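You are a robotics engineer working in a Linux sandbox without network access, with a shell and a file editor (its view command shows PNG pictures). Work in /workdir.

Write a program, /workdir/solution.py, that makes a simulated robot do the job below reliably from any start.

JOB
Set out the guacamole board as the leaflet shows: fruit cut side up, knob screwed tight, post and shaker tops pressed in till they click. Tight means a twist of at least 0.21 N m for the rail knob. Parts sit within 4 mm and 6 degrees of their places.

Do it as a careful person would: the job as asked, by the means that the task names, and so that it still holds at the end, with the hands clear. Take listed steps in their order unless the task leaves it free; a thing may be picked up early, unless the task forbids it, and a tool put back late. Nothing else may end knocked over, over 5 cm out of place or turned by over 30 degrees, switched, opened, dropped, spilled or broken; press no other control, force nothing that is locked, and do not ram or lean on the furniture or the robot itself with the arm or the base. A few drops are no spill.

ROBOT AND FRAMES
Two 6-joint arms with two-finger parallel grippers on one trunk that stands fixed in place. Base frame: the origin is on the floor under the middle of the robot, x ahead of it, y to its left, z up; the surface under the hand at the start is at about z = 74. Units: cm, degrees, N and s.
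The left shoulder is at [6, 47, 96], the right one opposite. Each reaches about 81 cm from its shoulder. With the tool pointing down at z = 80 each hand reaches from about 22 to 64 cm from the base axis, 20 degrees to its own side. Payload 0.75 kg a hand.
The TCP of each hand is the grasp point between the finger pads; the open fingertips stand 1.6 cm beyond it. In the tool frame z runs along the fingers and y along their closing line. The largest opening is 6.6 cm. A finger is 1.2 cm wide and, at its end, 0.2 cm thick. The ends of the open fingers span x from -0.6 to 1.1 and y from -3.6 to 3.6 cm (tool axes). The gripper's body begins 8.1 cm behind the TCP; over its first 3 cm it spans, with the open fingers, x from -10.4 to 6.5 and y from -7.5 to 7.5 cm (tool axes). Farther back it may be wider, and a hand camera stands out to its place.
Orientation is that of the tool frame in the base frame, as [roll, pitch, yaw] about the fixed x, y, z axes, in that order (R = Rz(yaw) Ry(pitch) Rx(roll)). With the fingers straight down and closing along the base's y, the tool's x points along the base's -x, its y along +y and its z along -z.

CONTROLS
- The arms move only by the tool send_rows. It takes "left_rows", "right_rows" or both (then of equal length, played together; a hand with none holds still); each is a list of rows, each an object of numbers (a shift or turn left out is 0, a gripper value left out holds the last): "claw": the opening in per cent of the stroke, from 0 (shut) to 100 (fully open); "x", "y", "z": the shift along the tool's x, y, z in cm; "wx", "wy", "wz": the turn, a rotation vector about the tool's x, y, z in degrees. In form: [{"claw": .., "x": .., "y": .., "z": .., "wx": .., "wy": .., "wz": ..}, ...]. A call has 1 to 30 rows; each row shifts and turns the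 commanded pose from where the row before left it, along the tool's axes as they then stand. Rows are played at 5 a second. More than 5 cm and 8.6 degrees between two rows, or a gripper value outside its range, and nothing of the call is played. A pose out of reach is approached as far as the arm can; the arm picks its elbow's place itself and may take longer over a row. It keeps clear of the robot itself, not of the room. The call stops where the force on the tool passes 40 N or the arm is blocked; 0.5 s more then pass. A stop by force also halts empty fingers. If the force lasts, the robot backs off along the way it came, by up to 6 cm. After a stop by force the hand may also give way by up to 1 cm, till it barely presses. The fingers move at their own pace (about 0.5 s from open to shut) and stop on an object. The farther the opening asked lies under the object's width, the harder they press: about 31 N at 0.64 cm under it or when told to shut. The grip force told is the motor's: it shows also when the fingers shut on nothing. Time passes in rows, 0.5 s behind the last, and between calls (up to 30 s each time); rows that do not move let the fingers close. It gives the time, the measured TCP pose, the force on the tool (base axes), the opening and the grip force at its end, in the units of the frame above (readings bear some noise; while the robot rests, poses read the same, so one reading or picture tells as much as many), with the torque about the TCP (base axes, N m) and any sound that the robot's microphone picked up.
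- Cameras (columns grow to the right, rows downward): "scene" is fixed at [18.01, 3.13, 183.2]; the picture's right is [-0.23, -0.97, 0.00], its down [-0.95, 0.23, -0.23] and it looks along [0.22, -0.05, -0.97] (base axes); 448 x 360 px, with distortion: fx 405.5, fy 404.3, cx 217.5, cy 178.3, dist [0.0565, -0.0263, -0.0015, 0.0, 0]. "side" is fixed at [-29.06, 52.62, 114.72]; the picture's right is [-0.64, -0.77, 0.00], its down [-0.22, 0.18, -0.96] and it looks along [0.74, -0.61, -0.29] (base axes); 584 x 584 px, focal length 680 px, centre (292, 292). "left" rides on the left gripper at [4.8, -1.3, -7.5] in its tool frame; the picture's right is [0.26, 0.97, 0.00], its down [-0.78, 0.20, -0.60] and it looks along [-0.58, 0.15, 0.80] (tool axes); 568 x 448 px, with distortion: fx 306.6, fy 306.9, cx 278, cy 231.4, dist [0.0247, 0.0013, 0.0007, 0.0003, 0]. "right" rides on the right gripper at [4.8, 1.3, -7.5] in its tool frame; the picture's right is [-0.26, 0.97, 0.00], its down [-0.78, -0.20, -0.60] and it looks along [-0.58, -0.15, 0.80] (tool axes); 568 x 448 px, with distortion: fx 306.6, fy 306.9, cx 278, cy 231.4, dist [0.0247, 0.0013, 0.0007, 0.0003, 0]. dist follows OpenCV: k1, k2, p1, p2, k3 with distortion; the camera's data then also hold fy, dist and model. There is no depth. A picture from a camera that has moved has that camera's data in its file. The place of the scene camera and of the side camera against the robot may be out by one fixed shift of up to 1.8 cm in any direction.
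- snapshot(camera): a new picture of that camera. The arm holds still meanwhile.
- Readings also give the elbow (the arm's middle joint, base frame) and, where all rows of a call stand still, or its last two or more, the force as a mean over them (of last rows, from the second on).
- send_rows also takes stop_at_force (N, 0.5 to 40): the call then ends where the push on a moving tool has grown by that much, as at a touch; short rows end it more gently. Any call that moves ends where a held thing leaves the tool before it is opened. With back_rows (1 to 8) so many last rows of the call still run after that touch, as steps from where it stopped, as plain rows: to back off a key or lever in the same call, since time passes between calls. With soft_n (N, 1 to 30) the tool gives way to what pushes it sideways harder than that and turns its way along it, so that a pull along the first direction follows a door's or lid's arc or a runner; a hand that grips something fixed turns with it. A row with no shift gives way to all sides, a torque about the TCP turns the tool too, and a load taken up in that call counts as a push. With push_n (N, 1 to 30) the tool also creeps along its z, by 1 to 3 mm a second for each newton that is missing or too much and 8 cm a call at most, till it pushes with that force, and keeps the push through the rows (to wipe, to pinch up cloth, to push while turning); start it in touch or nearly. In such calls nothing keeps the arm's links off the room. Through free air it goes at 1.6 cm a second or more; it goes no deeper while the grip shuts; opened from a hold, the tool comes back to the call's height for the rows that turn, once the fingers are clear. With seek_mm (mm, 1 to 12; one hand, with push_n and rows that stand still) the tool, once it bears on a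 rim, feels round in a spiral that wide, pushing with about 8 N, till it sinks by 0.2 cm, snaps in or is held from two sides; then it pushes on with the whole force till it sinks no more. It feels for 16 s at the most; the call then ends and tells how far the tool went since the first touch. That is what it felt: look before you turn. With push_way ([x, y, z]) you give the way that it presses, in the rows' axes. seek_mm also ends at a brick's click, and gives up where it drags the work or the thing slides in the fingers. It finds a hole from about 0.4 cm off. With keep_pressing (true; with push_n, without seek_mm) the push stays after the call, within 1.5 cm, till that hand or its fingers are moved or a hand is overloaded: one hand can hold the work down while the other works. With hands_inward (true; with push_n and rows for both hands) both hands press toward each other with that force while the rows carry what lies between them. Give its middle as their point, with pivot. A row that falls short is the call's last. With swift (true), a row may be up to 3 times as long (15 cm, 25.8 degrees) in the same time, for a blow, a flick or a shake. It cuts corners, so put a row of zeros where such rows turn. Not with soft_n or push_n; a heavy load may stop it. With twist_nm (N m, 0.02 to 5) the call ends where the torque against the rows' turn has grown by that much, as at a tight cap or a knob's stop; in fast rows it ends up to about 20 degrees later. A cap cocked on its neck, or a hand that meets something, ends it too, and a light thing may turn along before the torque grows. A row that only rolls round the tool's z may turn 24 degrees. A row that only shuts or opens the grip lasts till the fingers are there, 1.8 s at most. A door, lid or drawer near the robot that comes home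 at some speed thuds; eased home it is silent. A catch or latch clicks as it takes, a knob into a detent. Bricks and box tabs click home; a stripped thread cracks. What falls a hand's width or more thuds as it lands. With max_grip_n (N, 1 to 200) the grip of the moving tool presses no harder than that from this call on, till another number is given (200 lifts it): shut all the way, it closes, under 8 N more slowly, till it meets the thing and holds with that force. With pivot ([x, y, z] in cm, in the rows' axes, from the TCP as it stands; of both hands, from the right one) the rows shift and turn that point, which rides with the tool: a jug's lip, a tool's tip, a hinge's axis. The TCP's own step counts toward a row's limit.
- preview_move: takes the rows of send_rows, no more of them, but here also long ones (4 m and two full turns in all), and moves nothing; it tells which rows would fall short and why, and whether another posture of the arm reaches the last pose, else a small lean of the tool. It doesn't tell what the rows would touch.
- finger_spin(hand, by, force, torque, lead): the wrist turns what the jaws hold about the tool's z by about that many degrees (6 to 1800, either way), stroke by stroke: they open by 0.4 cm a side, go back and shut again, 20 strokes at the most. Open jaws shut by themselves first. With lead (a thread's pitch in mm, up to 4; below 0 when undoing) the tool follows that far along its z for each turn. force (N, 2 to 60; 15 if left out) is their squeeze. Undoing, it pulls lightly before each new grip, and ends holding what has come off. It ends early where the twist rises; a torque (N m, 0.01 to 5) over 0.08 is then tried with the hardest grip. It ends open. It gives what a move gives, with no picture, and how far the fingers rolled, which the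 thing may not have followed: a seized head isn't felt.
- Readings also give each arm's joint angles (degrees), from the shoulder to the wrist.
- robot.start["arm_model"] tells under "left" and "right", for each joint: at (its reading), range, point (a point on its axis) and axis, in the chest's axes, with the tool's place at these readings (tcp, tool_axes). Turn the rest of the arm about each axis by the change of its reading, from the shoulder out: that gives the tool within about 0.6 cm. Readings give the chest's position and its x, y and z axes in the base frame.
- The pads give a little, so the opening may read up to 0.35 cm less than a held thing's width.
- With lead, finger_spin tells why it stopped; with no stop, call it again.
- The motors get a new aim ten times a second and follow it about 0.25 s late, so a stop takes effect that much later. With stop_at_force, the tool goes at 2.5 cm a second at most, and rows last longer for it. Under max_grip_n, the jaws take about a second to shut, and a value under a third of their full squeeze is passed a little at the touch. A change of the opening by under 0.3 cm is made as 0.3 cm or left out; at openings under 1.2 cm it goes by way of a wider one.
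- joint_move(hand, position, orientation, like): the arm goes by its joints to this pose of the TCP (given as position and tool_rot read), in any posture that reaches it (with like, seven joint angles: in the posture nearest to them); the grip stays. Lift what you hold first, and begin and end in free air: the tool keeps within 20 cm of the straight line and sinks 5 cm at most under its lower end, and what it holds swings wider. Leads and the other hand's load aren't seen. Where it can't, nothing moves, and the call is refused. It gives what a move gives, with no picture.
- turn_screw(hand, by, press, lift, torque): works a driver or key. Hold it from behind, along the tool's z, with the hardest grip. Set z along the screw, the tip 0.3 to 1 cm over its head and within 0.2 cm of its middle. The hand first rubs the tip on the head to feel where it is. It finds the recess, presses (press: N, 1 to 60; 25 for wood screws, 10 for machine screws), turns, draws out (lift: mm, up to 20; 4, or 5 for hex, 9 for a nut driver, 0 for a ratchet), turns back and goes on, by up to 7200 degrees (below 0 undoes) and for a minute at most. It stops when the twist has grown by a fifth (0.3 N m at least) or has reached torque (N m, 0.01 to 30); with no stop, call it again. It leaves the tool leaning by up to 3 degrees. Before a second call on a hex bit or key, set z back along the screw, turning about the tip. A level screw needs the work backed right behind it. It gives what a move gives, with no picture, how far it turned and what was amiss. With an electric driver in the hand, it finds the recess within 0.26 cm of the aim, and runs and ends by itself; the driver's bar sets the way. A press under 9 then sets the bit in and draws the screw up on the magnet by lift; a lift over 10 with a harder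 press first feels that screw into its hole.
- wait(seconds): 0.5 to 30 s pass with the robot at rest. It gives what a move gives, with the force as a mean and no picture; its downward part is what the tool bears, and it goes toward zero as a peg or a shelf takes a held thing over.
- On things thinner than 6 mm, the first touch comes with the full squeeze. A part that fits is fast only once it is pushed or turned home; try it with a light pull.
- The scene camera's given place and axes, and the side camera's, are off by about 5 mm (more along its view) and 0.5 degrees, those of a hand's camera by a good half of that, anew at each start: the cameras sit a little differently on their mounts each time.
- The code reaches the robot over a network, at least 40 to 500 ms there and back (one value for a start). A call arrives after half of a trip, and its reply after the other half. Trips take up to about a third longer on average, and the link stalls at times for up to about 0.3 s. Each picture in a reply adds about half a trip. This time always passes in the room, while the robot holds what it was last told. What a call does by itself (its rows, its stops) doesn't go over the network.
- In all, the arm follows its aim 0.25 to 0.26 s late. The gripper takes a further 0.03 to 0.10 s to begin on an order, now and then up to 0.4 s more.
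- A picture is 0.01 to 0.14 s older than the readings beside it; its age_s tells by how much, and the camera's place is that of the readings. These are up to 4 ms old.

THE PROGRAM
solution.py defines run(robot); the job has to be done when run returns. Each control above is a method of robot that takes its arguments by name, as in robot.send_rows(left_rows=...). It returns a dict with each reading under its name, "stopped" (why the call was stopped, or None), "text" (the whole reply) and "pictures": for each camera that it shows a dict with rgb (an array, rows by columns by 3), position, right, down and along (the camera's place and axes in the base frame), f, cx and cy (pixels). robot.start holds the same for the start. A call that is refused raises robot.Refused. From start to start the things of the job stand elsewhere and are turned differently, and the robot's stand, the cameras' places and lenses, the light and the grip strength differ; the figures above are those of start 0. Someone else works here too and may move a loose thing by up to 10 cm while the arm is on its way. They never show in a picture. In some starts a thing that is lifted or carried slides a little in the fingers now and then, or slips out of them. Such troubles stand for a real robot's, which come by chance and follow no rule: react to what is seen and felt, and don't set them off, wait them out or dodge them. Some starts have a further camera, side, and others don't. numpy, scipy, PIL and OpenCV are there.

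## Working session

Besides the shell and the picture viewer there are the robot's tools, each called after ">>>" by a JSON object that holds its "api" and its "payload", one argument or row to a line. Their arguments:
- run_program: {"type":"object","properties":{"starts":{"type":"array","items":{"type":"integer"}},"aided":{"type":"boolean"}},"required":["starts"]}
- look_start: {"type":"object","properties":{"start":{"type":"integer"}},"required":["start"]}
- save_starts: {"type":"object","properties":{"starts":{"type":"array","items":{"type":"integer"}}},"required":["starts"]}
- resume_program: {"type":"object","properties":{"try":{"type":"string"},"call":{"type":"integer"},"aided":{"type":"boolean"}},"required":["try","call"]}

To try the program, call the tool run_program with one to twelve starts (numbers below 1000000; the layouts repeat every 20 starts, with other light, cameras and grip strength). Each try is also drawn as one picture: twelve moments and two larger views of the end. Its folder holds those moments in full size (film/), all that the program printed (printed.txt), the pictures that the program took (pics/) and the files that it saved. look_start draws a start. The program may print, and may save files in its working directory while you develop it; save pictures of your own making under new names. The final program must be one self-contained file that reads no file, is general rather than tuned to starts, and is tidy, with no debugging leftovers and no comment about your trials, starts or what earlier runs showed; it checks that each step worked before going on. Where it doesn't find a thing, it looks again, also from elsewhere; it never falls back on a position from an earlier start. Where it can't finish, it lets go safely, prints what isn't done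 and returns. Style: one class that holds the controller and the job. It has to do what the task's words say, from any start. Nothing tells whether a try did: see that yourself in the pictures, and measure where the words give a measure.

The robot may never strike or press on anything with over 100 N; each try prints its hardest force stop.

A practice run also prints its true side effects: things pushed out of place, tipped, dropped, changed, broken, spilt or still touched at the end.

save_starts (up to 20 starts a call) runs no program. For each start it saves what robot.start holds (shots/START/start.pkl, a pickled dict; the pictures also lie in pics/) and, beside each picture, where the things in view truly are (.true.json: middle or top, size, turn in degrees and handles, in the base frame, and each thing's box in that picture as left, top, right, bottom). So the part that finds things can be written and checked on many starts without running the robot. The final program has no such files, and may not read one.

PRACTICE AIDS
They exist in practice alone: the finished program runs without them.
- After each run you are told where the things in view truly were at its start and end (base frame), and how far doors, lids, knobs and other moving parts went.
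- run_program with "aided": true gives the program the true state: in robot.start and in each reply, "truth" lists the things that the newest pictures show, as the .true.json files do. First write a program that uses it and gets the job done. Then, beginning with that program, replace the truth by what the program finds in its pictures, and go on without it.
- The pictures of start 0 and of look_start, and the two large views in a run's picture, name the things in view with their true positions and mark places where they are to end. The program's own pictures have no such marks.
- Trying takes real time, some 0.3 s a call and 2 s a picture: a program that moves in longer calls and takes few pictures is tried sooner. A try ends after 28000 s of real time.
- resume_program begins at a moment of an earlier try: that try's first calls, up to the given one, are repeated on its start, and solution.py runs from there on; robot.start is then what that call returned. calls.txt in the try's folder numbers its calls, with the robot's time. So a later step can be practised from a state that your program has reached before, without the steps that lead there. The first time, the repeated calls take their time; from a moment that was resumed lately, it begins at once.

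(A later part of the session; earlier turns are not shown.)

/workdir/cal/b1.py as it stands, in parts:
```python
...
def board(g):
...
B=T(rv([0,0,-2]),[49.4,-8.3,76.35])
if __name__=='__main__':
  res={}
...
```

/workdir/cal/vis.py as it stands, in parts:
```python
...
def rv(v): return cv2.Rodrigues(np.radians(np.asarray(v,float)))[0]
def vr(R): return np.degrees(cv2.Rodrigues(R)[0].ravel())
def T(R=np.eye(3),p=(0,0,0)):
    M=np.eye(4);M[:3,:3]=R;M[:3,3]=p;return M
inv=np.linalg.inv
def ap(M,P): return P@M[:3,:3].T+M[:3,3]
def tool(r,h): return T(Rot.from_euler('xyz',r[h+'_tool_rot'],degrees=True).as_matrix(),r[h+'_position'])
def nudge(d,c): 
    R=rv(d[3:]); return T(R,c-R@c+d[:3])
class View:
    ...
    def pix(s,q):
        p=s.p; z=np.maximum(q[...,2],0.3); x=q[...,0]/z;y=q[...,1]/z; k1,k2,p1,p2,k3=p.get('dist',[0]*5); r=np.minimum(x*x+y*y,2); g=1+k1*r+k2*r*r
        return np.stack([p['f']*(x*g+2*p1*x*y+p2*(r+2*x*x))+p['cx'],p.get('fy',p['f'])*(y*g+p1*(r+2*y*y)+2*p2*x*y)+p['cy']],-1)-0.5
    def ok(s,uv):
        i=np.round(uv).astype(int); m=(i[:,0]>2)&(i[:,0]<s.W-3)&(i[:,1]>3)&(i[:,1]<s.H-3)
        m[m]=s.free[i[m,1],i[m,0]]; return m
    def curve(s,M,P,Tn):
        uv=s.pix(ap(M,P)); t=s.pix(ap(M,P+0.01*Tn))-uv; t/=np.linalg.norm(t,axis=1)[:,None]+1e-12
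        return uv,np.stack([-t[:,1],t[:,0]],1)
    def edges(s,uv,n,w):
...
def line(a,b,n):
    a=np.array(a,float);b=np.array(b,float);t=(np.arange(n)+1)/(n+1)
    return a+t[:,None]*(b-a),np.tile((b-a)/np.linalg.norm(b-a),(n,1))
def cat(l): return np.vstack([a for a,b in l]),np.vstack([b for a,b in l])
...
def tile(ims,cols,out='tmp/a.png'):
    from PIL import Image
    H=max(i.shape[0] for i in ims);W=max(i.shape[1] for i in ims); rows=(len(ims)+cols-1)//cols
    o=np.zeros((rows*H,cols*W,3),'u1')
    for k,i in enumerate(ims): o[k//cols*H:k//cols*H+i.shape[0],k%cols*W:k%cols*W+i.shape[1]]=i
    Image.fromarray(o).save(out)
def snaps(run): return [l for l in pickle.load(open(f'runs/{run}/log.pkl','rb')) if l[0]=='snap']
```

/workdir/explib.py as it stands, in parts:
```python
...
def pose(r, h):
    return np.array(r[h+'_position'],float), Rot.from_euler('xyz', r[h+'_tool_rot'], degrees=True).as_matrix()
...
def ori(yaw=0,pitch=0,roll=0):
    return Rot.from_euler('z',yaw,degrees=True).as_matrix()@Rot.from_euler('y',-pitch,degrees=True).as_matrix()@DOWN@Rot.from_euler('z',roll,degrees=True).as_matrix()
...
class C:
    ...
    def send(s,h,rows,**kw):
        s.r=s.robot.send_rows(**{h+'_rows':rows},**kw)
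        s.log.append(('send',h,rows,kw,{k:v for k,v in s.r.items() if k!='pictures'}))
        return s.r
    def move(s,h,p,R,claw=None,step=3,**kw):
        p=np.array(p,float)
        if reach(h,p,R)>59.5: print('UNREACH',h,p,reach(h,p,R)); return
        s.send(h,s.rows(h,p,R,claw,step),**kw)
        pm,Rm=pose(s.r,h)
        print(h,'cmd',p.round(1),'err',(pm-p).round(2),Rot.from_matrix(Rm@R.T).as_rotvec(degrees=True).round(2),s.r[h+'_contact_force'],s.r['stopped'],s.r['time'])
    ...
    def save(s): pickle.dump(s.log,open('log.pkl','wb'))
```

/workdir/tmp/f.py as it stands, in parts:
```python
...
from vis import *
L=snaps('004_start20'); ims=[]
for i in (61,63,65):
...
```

View /workdir/tmp/a.png

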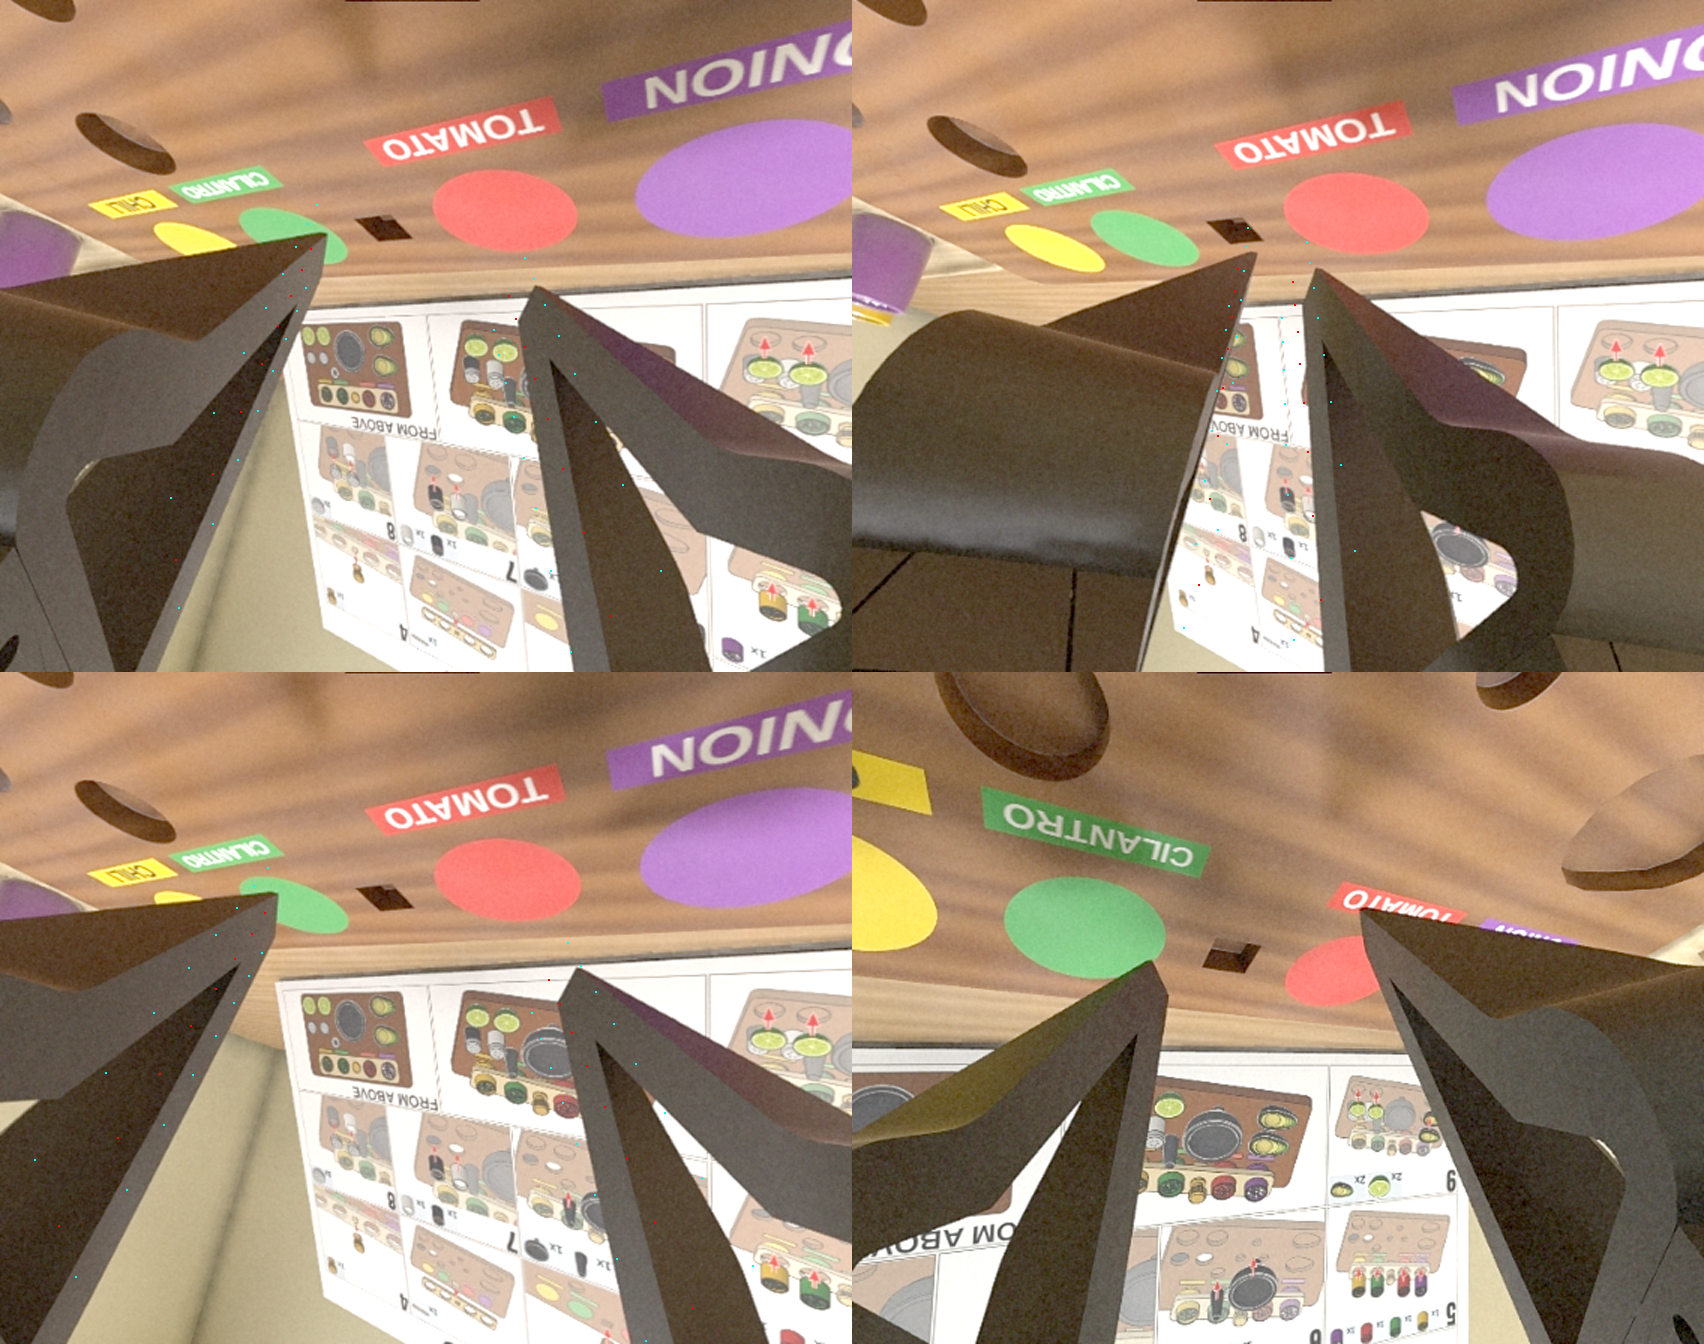

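```bash
cd /workdir; cat > tmp/f2.py <<'E'
import sys; sys.path.insert(0,'cal')
from vis import *
np.set_printoptions(suppress=True,precision=2,linewidth=200)
ims=[]
for h in('left','right'):
    X=[]
    for s in range(20):
        d=pickle.load(open(f'shots/{s}/start.pkl','rb')); v=View(d['pictures'][h]); M=inv(tool(d,h))@v.T
        X.append(np.r_[M[:3,3],vr(M[:3,:3])])
        if s<10: 
            im=v.rgb[125:225,150:230] if h=='left' else v.rgb[125:225,350:430]
            ims.append(cv2.resize((255*(im/255.)**.6).astype('u1'),None,fx=2,fy=2))
    print(np.mean(X,0),np.std(X,0))
tile(ims,10)
for s in (0,20):
  L=snaps(f'004_start{s}')
  for h in('left','right'):
    X=np.array([np.r_[M[:3,3],vr(M[:3,:3])] for M in [inv(tool(l[4],h))@View(l[3]).T for l in L if l[1]==h]]); print(np.median(X,0),X.std(0),np.abs(X-np.median(X,0)).max(0))
print(X[:25,:3]-np.median(X,0)[:3])
E
python3 tmp/f2.py
```

```text
[  4.79  -1.27  -7.41 -31.13 -24.    72.4 ] [0.09 0.1  0.02 0.07 0.07 0.05]
[  4.82   1.27  -7.5  -25.66 -33.4  100.78] [0.02 0.03 0.02 0.07 0.07 0.05]
[  4.75  -1.28  -7.36 -31.21 -24.01  72.38] [0.05 0.03 0.03 0.09 0.13 0.11] [0.1  0.1  0.07 0.24 0.38 0.37]
[  4.82   1.27  -7.49 -25.68 -33.4  100.7 ] [0.03 0.02 0.02 0.11 0.1  0.07] [0.13 0.07 0.06 0.34 0.33 0.25]
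[  4.74  -1.2   -7.35 -31.1  -24.03  72.53] [0.05 0.03 0.04 0.09 0.15 0.11] [0.12 0.06 0.07 0.19 0.44 0.37]
[  4.81   1.24  -7.5  -25.67 -33.39 100.86] [0.05 0.03 0.03 0.11 0.12 0.12] [0.14 0.08 0.09 0.33 0.52 0.42]
[[ 0.02  0.01 -0.02]
 [-0.12 -0.04  0.07]
 [-0.04  0.04 -0.  ]
 [-0.07  0.02  0.01]
 [ 0.01  0.02 -0.01]
 [-0.03  0.03  0.03]
 [ 0.06 -0.02  0.03]
 [-0.08  0.    0.09]
 [ 0.1   0.03 -0.02]
 [ 0.03 -0.01  0.01]
 [ 0.03  0.    0.03]
 [-0.    0.02  0.02]
 [ 0.06  0.01  0.  ]
 [-0.05  0.05 -0.04]
 [-0.06 -0.07  0.02]
 [-0.09 -0.    0.03]
 [-0.06  0.06 -0.02]
 [-0.02  0.    0.  ]
 [ 0.01 -0.01 -0.06]
 [ 0.11  0.01 -0.05]
 [ 0.05 -0.03  0.03]
 [ 0.08 -0.08  0.02]
 [ 0.   -0.03  0.02]
 [-0.02 -0.02  0.04]
 [ 0.01  0.02 -0.03]]
```

View /workdir/tmp/a.png

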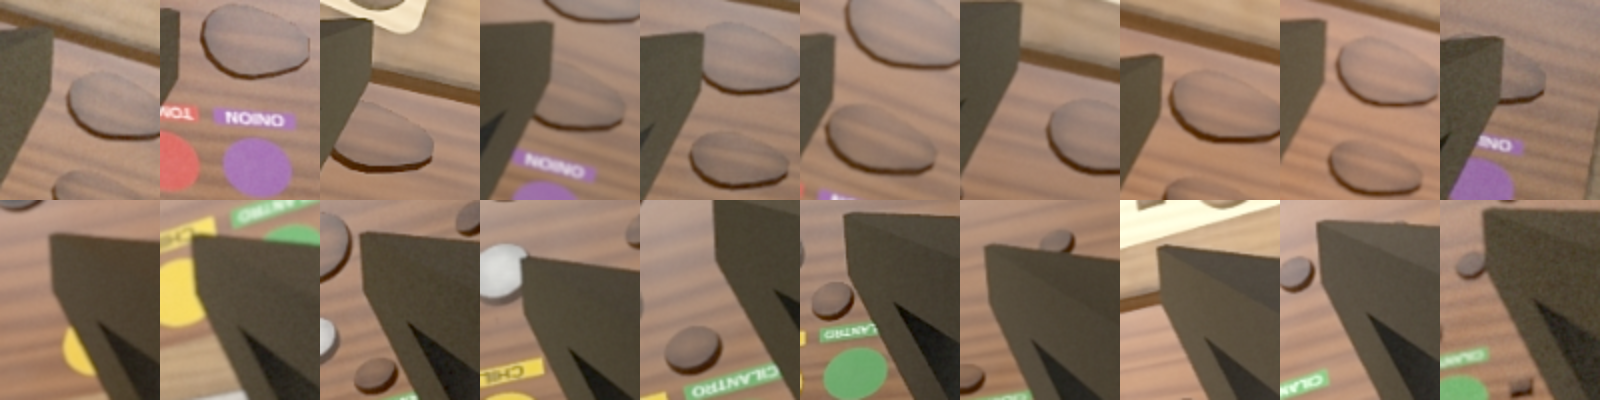

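```bash
cd /workdir; cat > cal/f1.py <<'E'
from b1 import *
from scipy.optimize import least_squares
np.set_printoptions(suppress=True,precision=2,linewidth=200)
CAM={'left':T(rv([-31.13,-24.0,72.4]),[4.82,-1.27,-7.5]),'right':T(rv([-25.66,-33.4,100.78]),[4.82,1.27,-7.5])}
g=dict(xa=.85,xb=-.4,za=1.6,zb=1.6,yt=0.,xc=-1.3,yc=0.,xd=1.6,yd=2.3,ya=.2)
def corners(g,w,s):
    return np.array([[g['xa'],w/2+g['yt'],g['za']],[g['xb'],w/2+g['yt'],g['zb']],[g['xc'],w/2+g['yc'],-4],[g['xa'],w/2+g['ya'],g['za']],[g['xd'],w/2+g['yd'],-2]])*[1,s,1]
def fing(g,w):
    l=[]
    for s in(1,-1):
        A,Bq,C,A2,D=corners(g,w,s); l+=[line(A,Bq,10),line(Bq,C,25),line(A2,D,20)]
    return cat(l)
if __name__=='__main__':
    L=snaps('004_start20'); v=View(L[65][3]); M=inv(CAM['left'])
    cl={(6.6,-1):[(277,221),(275,265),(82,672),(0,253)],(6.6,1):[(578,296),(559,330),(622,672),(852,450)],(4.6,-1):[(326,233),(324,275),(150,672),(0,289)],(4.6,1):[(537,286),(519,322),(555,672),(790,445)],(1.3,1):[(464,269),(451,305),(455,672),(700,437)]}
    keys=list(g)
    def f(x):
        G=dict(zip(keys,x)); r=list((x[:10]-[g[k] for k in keys])*2)+list(x[10:]*3)
        for (w,s),c in cl.items():
            c=np.array(c)/1.5; u=v.pix(ap(M,corners(G,w,s)+x[10:])); r+=list(u[0]-c[0])+list(u[1]-c[1])
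            for a,b,p in((u[1],u[2],c[2]),(u[3],u[4],c[3])): d=(b-a)/np.linalg.norm(b-a); r.append(d[0]*(p-a)[1]-d[1]*(p-a)[0])
        return np.array(r)
    o=least_squares(f,np.r_[[g[k] for k in keys],0,0,0]); print(o.x,np.abs(o.fun).max()); g=dict(zip(keys,o.x))
    sets=[]
    for s in (0,20,40,60):
        L=snaps(f'004_start{s}')
        for h in CAM: sets.append([h,[(View(l[3]),l[4][h+'_width']) for l in L if l[2]=='claw' and l[1]==h and l[4][h+'_width']>2][::-1]])
    for s in range(1,20):
        d=pickle.load(open(f'shots/{s}/start.pkl','rb'))
        for h in CAM: sets.append([h,[(View(d['pictures'][h]),d[h+'_width'])]])
    c=np.array([0,0,0.])
    for S in sets:
        v,w=S[1][0]; P,Tn=fing(g,w); O=cv2.GaussianBlur(v.O,(0,0),1.5); best=(-9,)
        M0=inv(CAM[S[0]]); uv,n=v.curve(M0,P,Tn); n2=np.c_[n[:,0]**2-n[:,1]**2,2*n[:,0]*n[:,1]]
        r=np.arange(-.7,.71,.06); D=np.stack(np.meshgrid(r,r,r[::2]),-1).reshape(-1,3)
        u=v.pix(ap(M0,P)[None]+D[:,None]).astype('f4'); sc=(cv2.remap(O,u[...,0],u[...,1],1)*n2).sum((1,2))
        S.append(np.r_[D[sc.argmax()],0,0,0])
        for v,w in S[1]: del v.O
    pr=1/np.array([.2,.2,.25,.2,.2,.2])**2
    for w in (8,6,5,4,4,3,3,2,2,2,2,2):
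        A=np.eye(10)*5;b=np.zeros(10); back=[]; qs=[]
        for h,vs,d in sets:
            JJ=[];E=[];WW=[]
            for v,wd in vs:
                M=nudge(d,c)@inv(CAM[h]); P,Tn=fing(g,wd); uv,n=v.curve(M,P,Tn); m=v.ok(uv); uv,n=uv[m],n[m]; e,wt=v.edges(uv,n,w); W=wt/(1+(e/(.4*w))**2)**2
                Jp=[((v.pix(ap(nudge(d+1e-3*np.eye(6)[j],c)@inv(CAM[h]),P[m]))-uv)*n).sum(1)/1e-3 for j in range(6)]
                Jg=[((v.pix(ap(M,fing({**g,k:g[k]+1e-3},wd)[0][m]))-uv)*n).sum(1)/1e-3 for k in keys]
                JJ.append(np.array(Jp+Jg).T);E.append(e);WW.append(W); qs.append((wt*(abs(e)<1)).mean())
            J=np.vstack(JJ);e=np.concatenate(E);W=np.concatenate(WW); H=(J.T*W)@J;r=(J.T*W)@e; H[:6,:6]+=np.diag(pr); r[:6]-=pr*d
            Hi=inv(H[:6,:6]); A+=H[6:,6:]-H[6:,:6]@Hi@H[:6,6:]; b+=r[6:]-H[6:,:6]@Hi@r[:6]; back.append((Hi,r[:6],H[:6,6:]))
        x=np.linalg.solve(A,b)
        for k,dd in zip(keys,x): g[k]+=dd
        for S,(Hi,r,Hc) in zip(sets,back): S[2]=S[2]+Hi@(r-Hc@x)
    print({k:round(float(a),3) for k,a in g.items()},np.array(qs))
    X=np.array([S[2] for S in sets]); print(X[:8]); print(X[::2].mean(0),X[1::2].mean(0),X.std(0),np.abs(X).max(0))
    pickle.dump((g,X[:8]),open('cal/f1.pkl','wb'))
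E
time python3 cal/f1.py
```

```text
[ 1.05  0.09  1.28  1.32 -0.07 -2.37  0.53  1.47  2.03  0.23 -0.23  0.19 -0.14] 5.726269392140907
{'xa': 0.811, 'xb': -0.153, 'za': 1.537, 'zb': 1.54, 'yt': 0.014, 'xc': -2.136, 'yc': 0.561, 'xd': 1.538, 'yd': 1.773, 'ya': 0.252} [0.98 0.93 0.97 0.96 0.9  0.96 0.98 0.93 0.95 0.99 0.97 0.96 0.96 0.92 0.94 0.98 0.93 0.95 0.98 0.93 0.97 0.98 0.96 0.99 0.96 0.97 0.96 0.98 0.96 0.96 0.97 0.98 0.97 0.96 0.95 0.97 0.98 0.97 0.97
 0.98 0.98 0.96 0.96 0.98 0.95 0.95 0.94 0.96 0.96 0.96 0.97 0.98 0.98 0.97 0.95 0.98 0.94 0.96 0.98 0.96 0.97 0.94]
[[ 0.15  0.16 -0.45  0.1  -0.26 -0.1 ]
 [ 0.06 -0.08  0.59 -0.03  0.23 -0.02]
 [ 0.21  0.18  0.14 -0.15 -0.17 -0.03]
 [-0.17  0.22  0.15 -0.2  -0.   -0.02]
 [ 0.19  0.01  0.01 -0.11 -0.29 -0.28]
 [-0.06 -0.05  0.28 -0.18  0.18  0.13]
 [ 0.01  0.01  0.47  0.06 -0.26 -0.04]
 [ 0.09 -0.01  0.05  0.03  0.03 -0.05]]
[ 0.05  0.04 -0.11 -0.   -0.08  0.01] [-0.07 -0.01  0.14  0.01  0.02 -0.07] [0.16 0.17 0.37 0.1  0.13 0.15] [0.46 0.4  0.81 0.23 0.29 0.4 ]
real	0m5.124s
user	0m4.519s
sys	0m0.810s
```

```bash
cd /workdir
cat > cal/j1.py <<'E'
from vis import *
from scipy.optimize import least_squares
np.set_printoptions(suppress=True,precision=2,linewidth=200)
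SH={'left':np.array([6,47,96.]),'right':np.array([6,-47,96.])}
L1,L2,L3=30.594,30.,20.
def ik(h,M):
    w=M[:3,3]-L3*M[:3,2]-SH[h]; a=np.arctan2(w[1],w[0]); d=np.linalg.norm(w)
    b=np.arccos(np.clip((d*d-L1*L1-L2*L2)/(2*L1*L2),-1,1)); e=np.arcsin(w[2]/d)+np.arctan2(L2*np.sin(b),L1+L2*np.cos(b))
    F=rv([0,0,np.degrees(a)])@rv([0,np.degrees(b-e)+90,0]); W=F.T@M[:3,:3]
    return np.degrees([a,-e,b,np.arctan2(W[1,2],W[0,2]),np.arccos(W[2,2]),np.arctan2(W[2,1],-W[2,0])])
def fk(h,q):
    M=T(p=SH[h]);ax=[];pt=[]
    for j,(a,l) in enumerate(zip((2,1,1,0,1,0),(0,L1,L2,0,L3,0))):
        ax.append(M[:3,a]);pt.append(M[:3,3]); M=M@T(rv(np.eye(3)[a]*q[j]))@T(p=[l,0,0])
    return M@T(rv([0,90,0])),np.array(ax),np.array(pt)
if __name__=='__main__':
  im=np.zeros((4*250,6*300,3),'u1')
  for row,(s,h) in enumerate(((0,'right'),(20,'right'),(0,'left'),(60,'left'))):
    log=[l for l in pickle.load(open(f'runs/004_start{s}/log.pkl','rb')) if l[0]=='send' and l[1]==h]
    if h=='right': log=log[:-2]
    M0=tool(pickle.load(open('shots/0/start.pkl','rb')),h)
    def chain(x):
        M=nudge(x,M0[:3,3])@M0; E=[];TT=[]
        for l in log:
            for r in l[2]: M=M@T(rv([r.get(k,0) for k in('wx','wy','wz')]),[r.get(k,0) for k in 'xyz'])
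            Mm=tool(l[4],h); q=ik(h,Mm); F,ax,pt=fk(h,q); assert abs(F-Mm).max()<1e-6
            E.append(ik(h,M)-q); TT.append(((np.cross(Mm[:3,3]-pt,l[4][h+'_contact_force'])/100+l[4][h+'_torque'])*ax).sum(1))
        return np.array(E),np.array(TT)
    def f(x):
        E,TT=chain(x[:6]); return (E-TT*x[6:]).ravel()
    o=least_squares(f,np.zeros(12),diff_step=1e-3,x_scale=1,jac='3-point'); E,TT=chain(o.x[:6])
    print(o.x,'resid',o.fun.reshape(-1,6).std(0),'|E|80',np.percentile(abs(E),80,axis=0),'|T|80',np.percentile(abs(TT),80,axis=0))
    if row==0:
        Q=np.array([ik(h,tool(l[4],h)) for l in log]); dQ=np.diff(Q,axis=0)
        for i in list(range(1,26)): print(dQ[i-1].round(0).astype(int),E[i],TT[i])
E
python3 cal/j1.py
```

```text
[ 0.12  0.09  0.17 -0.48 -0.01  0.09 -0.17 -0.22 -0.47  0.64 -0.12 -8.26] resid [0.21 0.61 0.47 0.44 0.39 0.36] |E|80 [0.28 0.81 0.79 0.53 0.49 0.58] |T|80 [0.4  0.42 0.94 0.08 0.58 0.04]
[ -4  38 -27 -32 -43  28] [ 0.02  0.48 -0.98  0.08  0.12 -0.01] [-0.15 -0.84  0.04 -0.03  0.18 -0.02]
[ -9   3  -7  19   7 -20] [ 0.07  0.34 -1.    0.13  0.39 -0.29] [-0.26  0.02  0.89  0.03  0.53  0.02]
[  5   4 -10  -1   1   0] [ 0.24  0.56 -1.34 -0.28  0.49  0.01] [-0.48  0.35  0.88  0.03  0.52  0.03]
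[-5 -9  9 -5 -5  4] [-0.03 -1.14 -0.45  0.26  0.61 -0.37] [-0.27 -0.01 -1.05 -0.06 -0.52  0.02]
[  5   5 -11  -3   1   3] [ 0.19  0.1  -0.37 -0.63 -0.35  0.57] [-0.34 -0.5   0.43 -0.06  0.4  -0.05]
[ -6 -10   9  -1  -4   0] [-0.09 -0.84 -0.31 -0.25  0.   -0.19] [-0.14  0.53 -0.61 -0.01 -0.37  0.03]
[  6   6  -7 -30  -6  28] [ 0.03  0.36 -0.79 -0.54 -0.28  0.09] [-0.38 -1.06 -0.04 -0.02  0.24 -0.01]
[  7 -13  21  53  42 -50] [ 0.28 -0.65 -0.22  0.22  0.75 -0.44] [ 0.14 -0.5  -1.23  0.02 -0.75  0.01]
[-1  2  3  3  9 16] [-0.09  0.81 -0.02  0.04  0.45  0.61] [ 0.23 -0.49 -0.25  0.04 -0.   -0.03]
[ -1   2   0   0   0 -33] [ 0.05  0.64  0.04 -0.02  0.25 -0.13] [ 0.66 -0.4  -0.25  0.27  0.02  0.02]
[ 0  0  0  0  0 69] [ 0.21  0.22 -0.05 -0.14  0.34  0.59] [ 0.01 -0.09  0.14 -0.07  0.11 -0.07]
[   0    0    0    0    0 -108] [ 0.24 -0.28 -0.17  0.21  0.56 -0.74] [-0.16  0.14 -0.06 -0.08 -0.09  0.01]
[ -5  13 -21   0   8  67] [-0.08  0.43 -1.02  0.05  0.66  0.52] [0.47 0.34 1.23 0.17 0.89 0.01]
[  7   0   7 -17 -26  20] [ 0.02 -1.84  1.67 -0.03 -1.09 -0.06] [ 0.68 -0.08 -1.06  0.01 -0.75 -0.04]
[  3   4  -4 -20  -1  30] [ 0.31 -0.24  0.32 -0.37 -0.14  0.44] [-0.74  0.11  0.76 -0.02  0.59 -0.02]
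[ -7  -3   9  40 -20 -73] [-0.17 -1.33  0.45  0.85 -0.21 -1.03] [ 0.02  0.84  0.01 -0.   -0.16 -0.01]
[ -8   4 -12  35  24 -69] [-0.2   0.13 -0.39  0.29  0.22 -0.39] [ 0.4  -0.05  0.92 -0.06  0.76  0.03]
[ 18  -6   2 -38   9  72] [ 0.12 -0.6  -1.42  0.1   0.82  0.36] [-0.32 -0.    0.21 -0.06  0.17 -0.01]
[ 9 -2  0 -1 16  9] [-0.07 -1.31  0.2   0.8   0.18 -0.07] [ 0.49 -0.14 -0.93  0.11 -0.75  0.01]
[  1  -9  26   1 -17  49] [ 0.53 -1.36  0.52  0.7   0.15  0.28] [-0.24 -0.14 -0.95 -0.08 -0.59  0.02]
[-5 -9 17  0 -8 -5] [ 0.06 -1.38  0.98  0.64  0.01 -0.73] [ 0.11  0.04 -0.54  0.07 -0.34  0.02]
[  3   6 -31  -2  45 -56] [ 0.36  0.23 -0.74  0.35  0.49 -0.79] [0.02 0.45 1.06 0.03 0.55 0.06]
[-16  11  -2  -1 -53   9] [-0.31  0.75 -0.88  0.53 -0.61 -0.37] [-0.04  0.57  1.33 -0.02  0.75 -0.04]
[0 0 0 0 0 0] [-0.17  0.37 -0.69  0.43 -0.31 -0.35] [-0.25 -0.09  0.55 -0.06  0.42 -0.03]
[0 0 0 0 0 0] [-0.06  0.25 -0.58  0.36 -0.3  -0.2 ] [ 0.04  0.23  0.86 -0.    0.55 -0.05]
[-5.96 11.15  2.61 -0.28 -0.04  0.05 -0.13 -0.39 -0.57  0.64 -0.11 -8.02] resid [0.2  0.59 0.35 0.45 0.34 0.36] |E|80 [0.26 0.83 0.6  0.52 0.43 0.45] |T|80 [0.43 0.43 0.89 0.1  0.56 0.04]
[-0.07 -0.02  0.3  -0.42  0.25 -0.11 -0.21 -1.02 -0.7   1.7   0.12 -3.41] resid [0.32 0.71 0.53 0.41 0.44 0.55] |E|80 [0.39 1.09 0.9  0.56 0.74 0.74] |T|80 [0.26 0.42 1.   0.06 0.71 0.03]
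[ 5.79  3.13 -1.2  -0.25  0.5  -0.25 -0.23 -0.64 -0.68 -0.53  0.08 -4.89] resid [0.25 0.7  0.43 0.44 0.43 0.45] |E|80 [0.24 0.91 0.91 0.59 0.59 0.63] |T|80 [0.36 0.41 0.95 0.08 0.63 0.03]
```

```bash
cd /workdir; cat > exp.py <<'E'
import io,contextlib
def run(robot):
    with open('out.txt','w') as f, contextlib.redirect_stdout(f): run2(robot)
def run2(robot):
    np.set_printoptions(suppress=True,precision=2,linewidth=200)
    c=C(robot); h='right'
    c.move('left',[25,25,100],ori())
    st={}
    def rep(tag):
        p,R=pose(c.r,h); print(tag,'cmd',st['p'],'err',p-st['p'],Rot.from_matrix(R@st['R'].T).as_rotvec(degrees=True).round(1),c.r[h+'_contact_force'],c.r['stopped'] or '',c.r['time'])
    def jm(p,R):
        st['p']=np.array(p,float);st['R']=R
        c.r=robot.joint_move(hand=h,position=[float(a) for a in p],orientation=[float(a) for a in Rot.from_matrix(R).as_euler('xyz',degrees=True)]); rep('jm')
        c.log.append(('jm',h,st['p'].copy(),R,{k:v for k,v in c.r.items() if k!='pictures'}))
    def mv(ds,tag='mv',claw=None,**kw):
        rows=[]
        for d in ds:
            st['p']=st['p']+d; rows.append(dict(zip('xyz',map(float,st['R'].T@np.array(d,float)))))
            if claw is not None: rows[-1]['claw']=claw
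        c.send(h,rows,**kw); rep(tag)
    def wait(t): c.r=robot.wait(seconds=t); rep('wait')
    P=[56,-7,83];R=ori(38,35)
    jm(P,R); wait(1); wait(3); wait(10)
    for d in ([0,0,2],[0,0,-2],[-1.6,-1.2,0],[1.6,1.2,0],[-1.2,1.6,0],[1.2,-1.6,0]):
        d=np.array(d,float); mv([d/2]*2); mv([-d/2]*2)
    wait(2)
    for d in ([0,0,2],[0,0,-2]):
        d=np.array(d,float); mv([d/2]*2+[-d/2]*2+[0*d]*8,'still')
        mv([d/2]*2+[-d/20]*20,'slow')
    jm(P,R)
    mv([[0,0,0]],claw=0)
    mv([[0,0,-1.5]]*3)
    for k in range(8): mv([[0,0,-.25]]*2+[[0,0,0]]*3)
    mv([[0,0,1]]*5)
    mv([[0,0,-.3]]*20,'stop',stop_at_force=4)
    print(c.r['text'].split('chest')[0].split('left_elbow')[1]); print(c.r['text'][:200])
    mv([[0,0,0]]*3)
    mv([[0,0,1]]*4);mv([[0,0,-1]]*2)
    jm([56,-7,79],R)
    mv([[0,0,0]]*10,'push',push_n=10,push_way=[float(a) for a in R.T@[0,0,-1]]); print({k:v for k,v in c.r.items() if not k.startswith(('left_','text','chest','truth'))})
    mv([[0,0,0]]*3)
    mv([[0,0,0]]*15,'push',push_n=25,push_way=[float(a) for a in R.T@[0,0,-1]])
    mv([[0,0,0]]*3)
    mv([[0,0,1]]*4);mv([[0,0,-1]]*2)
    jm([50,-12,86],ori(35,20))
    rng=np.random.default_rng(0)
    for k in range(50):
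        if k%10==0: 
            base=[[58,-5,84],[40,-15,84],[30,-25,88],[52,-12,84],[40,-15,84]][k//10]; jm(base,[ori(38,45),ori(10,0),ori(60,0),ori(0,30),ori(40,30)][k//10])
        else:
            d=np.array(base)+rng.uniform(-1,1,3)*(2 if k%10<5 else .4)-st['p']; mv([d/2]*2)
    c.save()
E
cat explib.py exp.py > solution.py
```

```text
(no output)
```

>>> {"api": "run_program", "payload": {
  "starts": [2]
}}

```text
start 2: the program ran to its end; ended at 173 s after 96 calls; force stops 0; side effects: none; picture: runs/005_start2/film.png
truly, at the start (base frame, cm): guacamole board middle [54.5, -4.1, 75.2], turned -89.0 degrees; cup rail middle [35.4, -5.2, 74.6], turned -99.0 degrees; onion cup middle [58.9, -30.4, 77.1], turned -92.0 degrees; tomato cup middle [52.4, 23.0, 77.1], turned -70.0 degrees; cilantro cup middle [45.1, 23.8, 77.1], turned -86.0 degrees; chili cup middle [73.2, -31.6, 76.6], turned 10.0 degrees; stone mortar middle [63.5, 38.7, 77.3], turned 92.0 degrees; stone pestle middle [51.1, -42.2, 78.0], turned -92.0 degrees; halved avocado middle [45.1, 33.8, 75.9], turned 94.0 degrees; halved lime middle [38.0, -30.4, 75.8], turned -92.0 degrees; halved avocado middle [37.8, 33.2, 75.9], turned 94.0 degrees; halved lime middle [34.8, -40.8, 75.9], turned 160.0 degrees; salt pot middle [51.7, -34.5, 76.6], turned -137.0 degrees; pepper pot middle [44.3, -36.8, 76.6], turned 132.0 degrees; rail post middle [60.4, 22.2, 77.4], turned 32.0 degrees; rail knob middle [35.7, 20.4, 76.3], turned -117.0 degrees
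truly, at the end (base frame, cm): guacamole board middle [54.5, -4.1, 75.2], turned -89.0 degrees; cup rail middle [35.4, -5.2, 74.6], turned -99.0 degrees; onion cup middle [58.9, -30.4, 77.1], turned -92.0 degrees; tomato cup middle [52.4, 23.0, 77.1], turned -70.0 degrees; cilantro cup middle [45.1, 23.8, 77.1], turned -86.0 degrees; chili cup middle [73.2, -31.6, 76.6], turned 10.0 degrees; stone mortar middle [63.5, 38.7, 77.3], turned 92.0 degrees; stone pestle middle [51.1, -42.2, 78.0], turned -92.0 degrees; halved avocado middle [45.1, 33.8, 75.9], turned 94.0 degrees; halved lime middle [38.0, -30.4, 75.8], turned -92.0 degrees; halved avocado middle [37.8, 33.2, 75.9], turned 94.0 degrees; halved lime middle [34.8, -40.8, 75.9], turned 160.0 degrees; salt pot middle [51.7, -34.5, 76.6], turned -137.0 degrees; pepper pot middle [44.3, -36.8, 76.6], turned 132.0 degrees; rail post middle [60.4, 22.2, 77.4], turned 32.0 degrees; rail knob middle [35.7, 20.4, 76.3], turned -117.0 degrees
```

```bash
cd /workdir; cat runs/005_start2/out.txt | cut -c1-700 | head -80
```

```text
left cmd [ 25.  25. 100.] err [-0.13 -0.32 -0.04] [0.  0.  0.1] [0.5, -1.6, 0.7] None 1.7
jm cmd [56. -7. 83.] err [-0.8  -0.36 -1.43] [-1.4  1.7  0. ] [-3.4, -1.8, 0.8]  4.1
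wait cmd [56. -7. 83.] err [-0.75 -0.38 -1.41] [-1.4  1.6  0. ] [-2.7, -2.3, 0.5]  6.0
wait cmd [56. -7. 83.] err [-0.66 -0.34 -1.38] [-1.3  1.5  0. ] [-3.3, -1.7, 0.9]  9.9
wait cmd [56. -7. 83.] err [-0.6  -0.3  -1.35] [-1.   1.5 -0. ] [-0.7, -1.3, 0.4]  20.9
mv cmd [56. -7. 85.] err [-0.9  -0.57 -3.33] [-2.2  2.8 -0.1] [-0.5, -0.6, -0.6]  22.2
mv cmd [56. -7. 83.] err [-0.43 -0.15 -0.9 ] [-0.7  1.1 -0. ] [-0.9, 0.1, 1.0]  23.5
mv cmd [56. -7. 81.] err [-0.37 -0.11 -0.82] [-0.7  1.   0.1] [1.0, 0.8, 2.1]  24.9
mv cmd [56. -7. 83.] err [-0.8  -0.45 -2.96] [-1.8  2.4  0.1] [1.8, 1.2, -1.1]  26.2
mv cmd [54.4 -8.2 83. ] err [-0.52 -0.35 -2.46] [-1.6  2.   0.2] [3.0, 3.1, -1.2]  27.6
mv cmd [56. -7. 83.] err [-0.67 -0.4  -1.42] [-1.2  1.5  0. ] [-3.0, -2.2, 0.5]  28.9
mv cmd [57.6 -5.8 83. ] err [-0.74 -0.31 -1.4 ] [-1.1  1.5  0.1] [-3.3, -1.4, 0.6]  30.3
mv cmd [56. -7. 83.] err [-0.47 -0.25 -2.49] [-1.7  2.1  0.1] [3.6, 2.9, -2.4]  31.6
mv cmd [54.8 -5.4 83. ] err [-0.43 -0.55 -2.46] [-1.7  1.9  0.2] [3.4, 2.6, -1.1]  32.9
mv cmd [56. -7. 83.] err [-0.48 -0.42 -2.52] [-1.6  2.1 -0.2] [2.8, 3.1, -1.4]  34.3
mv cmd [57.2 -8.6 83. ] err [-0.67 -0.32 -2.66] [-1.6  2.2 -0. ] [4.0, 3.0, -1.4]  35.6
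mv cmd [56. -7. 83.] err [-0.6  -0.55 -2.68] [-1.8  2.2  0.1] [1.4, 0.2, -0.8]  36.9
wait cmd [56. -7. 83.] err [-0.59 -0.57 -2.6 ] [-1.7  2.1  0.1] [1.3, 1.0, -0.9]  39.8
still cmd [56. -7. 83.] err [-0.32 -0.33 -1.12] [-1.   1.1  0.1] [-0.4, -0.6, 1.1]  43.2
slow cmd [56. -7. 83.] err [-0.27 -0.28 -0.83] [-0.8  0.9  0.1] [0.2, 0.3, 0.9]  48.5
still cmd [56. -7. 83.] err [-0.62 -0.56 -2.63] [-1.7  2.1  0.1] [2.8, 2.2, -2.5]  51.8
slow cmd [56. -7. 83.] err [-0.8  -0.73 -3.02] [-2.1  2.4  0.1] [0.7, 0.1, -1.5]  57.2
jm cmd [56. -7. 83.] err [-0.78 -0.72 -2.97] [-2.1  2.4  0.1] [0.3, -0.3, -1.1]  58.4
mv cmd [56. -7. 83.] err [-0.83 -0.69 -2.94] [-2.1  2.7  0. ] [0.2, 0.2, -2.1]  60.1
mv cmd [56.  -7.  78.5] err [-0.3  -0.32 -0.7 ] [-0.9  0.8  0.2] [-2.0, -1.0, 3.1]  61.7
mv cmd [56. -7. 78.] err [-0.2  -0.24 -0.2 ] [-0.6  0.4  0.2] [-4.4, -4.0, 7.3]  63.6
mv cmd [56.  -7.  77.5] err [-0.05 -0.11  0.27] [-0.2 -0.   0.2] [-6.1, -5.6, 11.4]  65.6
mv cmd [56. -7. 77.] err [0.12 0.05 0.78] [ 0.1 -0.5  0.1] [-6.5, -5.0, 14.3]  67.5
mv cmd [56.  -7.  76.5] err [0.35 0.21 1.25] [ 0.4 -0.8  0.2] [-6.9, -6.8, 16.2]  69.5
mv cmd [56. -7. 76.] err [0.52 0.35 1.77] [ 0.9 -1.4  0.2] [-8.0, -6.1, 18.8]  71.5
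mv cmd [56.  -7.  75.5] err [0.63 0.44 2.25] [ 1.1 -1.8  0.1] [-8.0, -7.2, 20.4]  73.4
mv cmd [56. -7. 75.] err [0.78 0.58 2.75] [ 1.5 -2.1  0.2] [-9.9, -8.7, 23.0]  75.3
mv cmd [56.  -7.  74.5] err [0.97 0.71 3.23] [ 1.8 -2.5  0.2] [-10.8, -8.8, 24.4]  77.4
mv cmd [56.  -7.  79.5] err [-0.24 -0.27 -1.7 ] [-1.   1.2 -0.2] [4.7, 3.3, 0.6]  79.3
stop cmd [56.  -7.  73.5] err [-0.13 -0.13  4.28] [-0.4  0.6 -0.2] [-0.3, -0.7, 3.2] stopped in row 7 (right hand): the force on the tool changed by as much as was asked; the commanded pose now lies on the row's line, as far along as the tool got 81.5
: [5.81, 47.3, 126.61]
right_position: [55.87, -7.13, 77.78]
right_tool_rot: [180.0, 34.3, -142.2]
right_contact_force: [-0.3, -0.7, 3.2]
right_torque: [0.04, -0.01, 0.0]
right_width: 0.0
right_grip_force: 25.3
right_joint angles: [38.8, 51.3, 0.0, 70.6, -1.3, 23.9, 1.9]
right_elbow: [27.1, -30.01, 110.12]
right joints allow a turn about the tool's z of: [170.0, -170.0]

time: 81.5
left_position: [24.8, 24.96, 99.97]
left_tool_rot: [-179.8, 0.2, -179.8]
left_contact_force: [-0.5, 0.4, 0.1]
left_torque: [0.02, -0.01, 0.0]
left_width: 6.6
left_grip_force: 0.0
left_joint
mv cmd [56.  -7.  73.5] err [-0.14 -0.14  4.28] [-0.4  0.6 -0.2] [0.9, 0.3, -0.7]  83.2
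mv cmd [56.  -7.  77.5] err [-0.41 -0.37  2.91] [-1.2  1.6 -0.3] [0.7, 0.7, -0.9]  84.9
mv cmd [56.  -7.  75.5] err [0.03 0.   5.2 ] [ 0.1  0.2 -0.3] [0.7, 0.8, 1.0]  86.2
jm cmd [56. -7. 79.] err [-0.25 -0.24 -0.67] [-0.6  0.8 -0.2] [0.4, 1.3, 0.9]  87.4
push cmd [56. -7. 79.] err [-0.05 -0.04 -1.22] [ 0.1 -0.  -0.1] [-4.7, -4.0, 11.0]  90.4
{'stopped': None, 'time': 90.4, 'right_position': [55.95, -7.04, 77.78], 'right_tool_rot': [179.9, 35.1, -142.2], 'right_contact_force': [-4.7, -4.0, 11.0], 'right_mean force': [-3.91, -3.25, 8.39], 'right_torque': [-0.01, 0.06, -0.03], 'right_width': 0.0, 'right_grip_force': 25.5, 'right_joint angles': [38.8, 51.3, 0.0, 70.9, -1.3, 22.7, 2.0], 'right_elbow': [27.08, -29.99, 110.1], "right joints allow a turn about the tool's z of": [170.0, -170.0], 'pictures': {}}
mv cmd [56. -7. 79.] err [-0.04 -0.03 -1.22] [ 0.1 -0.  -0.1] [-4.3, -2.4, 10.6]  91.9
push cmd [56. -7. 79.] err [ 0.97  0.81 -1.28] [ 2.1 -2.7  0. ] [-10.7, -8.4, 25.2]  95.9
mv cmd [56. -7. 79.] err [ 0.98  0.82 -1.29] [ 2.1 -2.7  0. ] [-10.0, -8.5, 24.5]  97.5
mv cmd [56. -7. 83.] err [ 0.06  0.07 -5.21] [ 0.  -0.  -0.1] [5.1, 4.0, 3.1]  99.2
mv cmd [56. -7. 81.] err [ 0.22  0.21 -3.25] [ 0.7 -0.7 -0. ] [-7.1, -6.1, 16.5]  100.6
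jm cmd [ 50. -12.  86.] err [-0.12 -0.35 -1.98] [-1.3  1.3  0.1] [3.9, 1.5, -0.4]  102.2
jm cmd [58. -5. 84.] err [-0.49 -0.76 -1.57] [-1.3  1.7 -0.3] [-3.1, -1.9, 0.8]  103.8
mv cmd [58.55 -5.92 82.16] err [-0.53 -0.09 -1.11] [-0.9  1.2  0.1] [-1.1, -0.1, 1.2]  105.2
mv cmd [56.07 -3.75 85.65] err [-0.24 -0.25 -2.68] [-1.6  1.5  0.2] [3.4, 2.6, -1.2]  106.6
mv cmd [58.43 -4.08 84.17] err [-0.67 -0.39 -1.52] [-1.2  1.4  0. ] [-3.7, -3.2, -0.3]  108.0
mv cmd [59.74 -3.74 82.01] err [-0.83 -0.42 -1.63] [-1.2  1.6  0.1] [-3.5, -2.9, 0.4]  109.4
mv cmd [58.29 -5.37 84.18] err [-0.58 -0.18 -2.76] [-1.6  2.   0.2] [4.2, 3.1, -2.0]  110.8
mv cmd [57.74 -4.71 84.03] err [-0.34 -0.61 -2.61] [-1.8  1.9  0. ] [1.8, 1.8, -1.6]  112.1
mv cmd [57.84 -5.06 83.62] err [-0.53 -0.23 -2.35] [-1.5  1.9  0. ] [1.8, 2.3, -0.7]  113.4
mv cmd [57.7  -4.86 84.12] err [-0.47 -0.58 -2.85] [-1.8  1.8  0.1] [3.6, 2.4, -0.5]  114.8
mv cmd [58.09 -5.09 84.4 ] err [-1.04 -0.47 -3.28] [-2.   2.6  0.2] [0.4, -1.0, -1.7]  116.2
jm cmd [ 40. -15.  84.] err [-0.08 -0.36 -1.54] [-1.1  1.1  0.1] [3.0, 1.8, -1.5]  118.1
mv cmd [ 41.92 -14.26  84.6 ] err [-0.72 -0.39 -0.87] [-0.9  0.9 -0.1] [-3.2, -2.5, -0.3]  119.5
mv cmd [ 40.75 -15.44  82.54] err [-0.32 -0.06 -0.89] [-0.9  0.9 -0.1] [0.9, 1.1, 0.8]  120.8
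mv cmd [ 40.89 -14.9   83.24] err [-0.64 -0.78 -1.49] [-1.4  1.5 -0.1] [-1.0, -1.2, -0.3]  122.3
```

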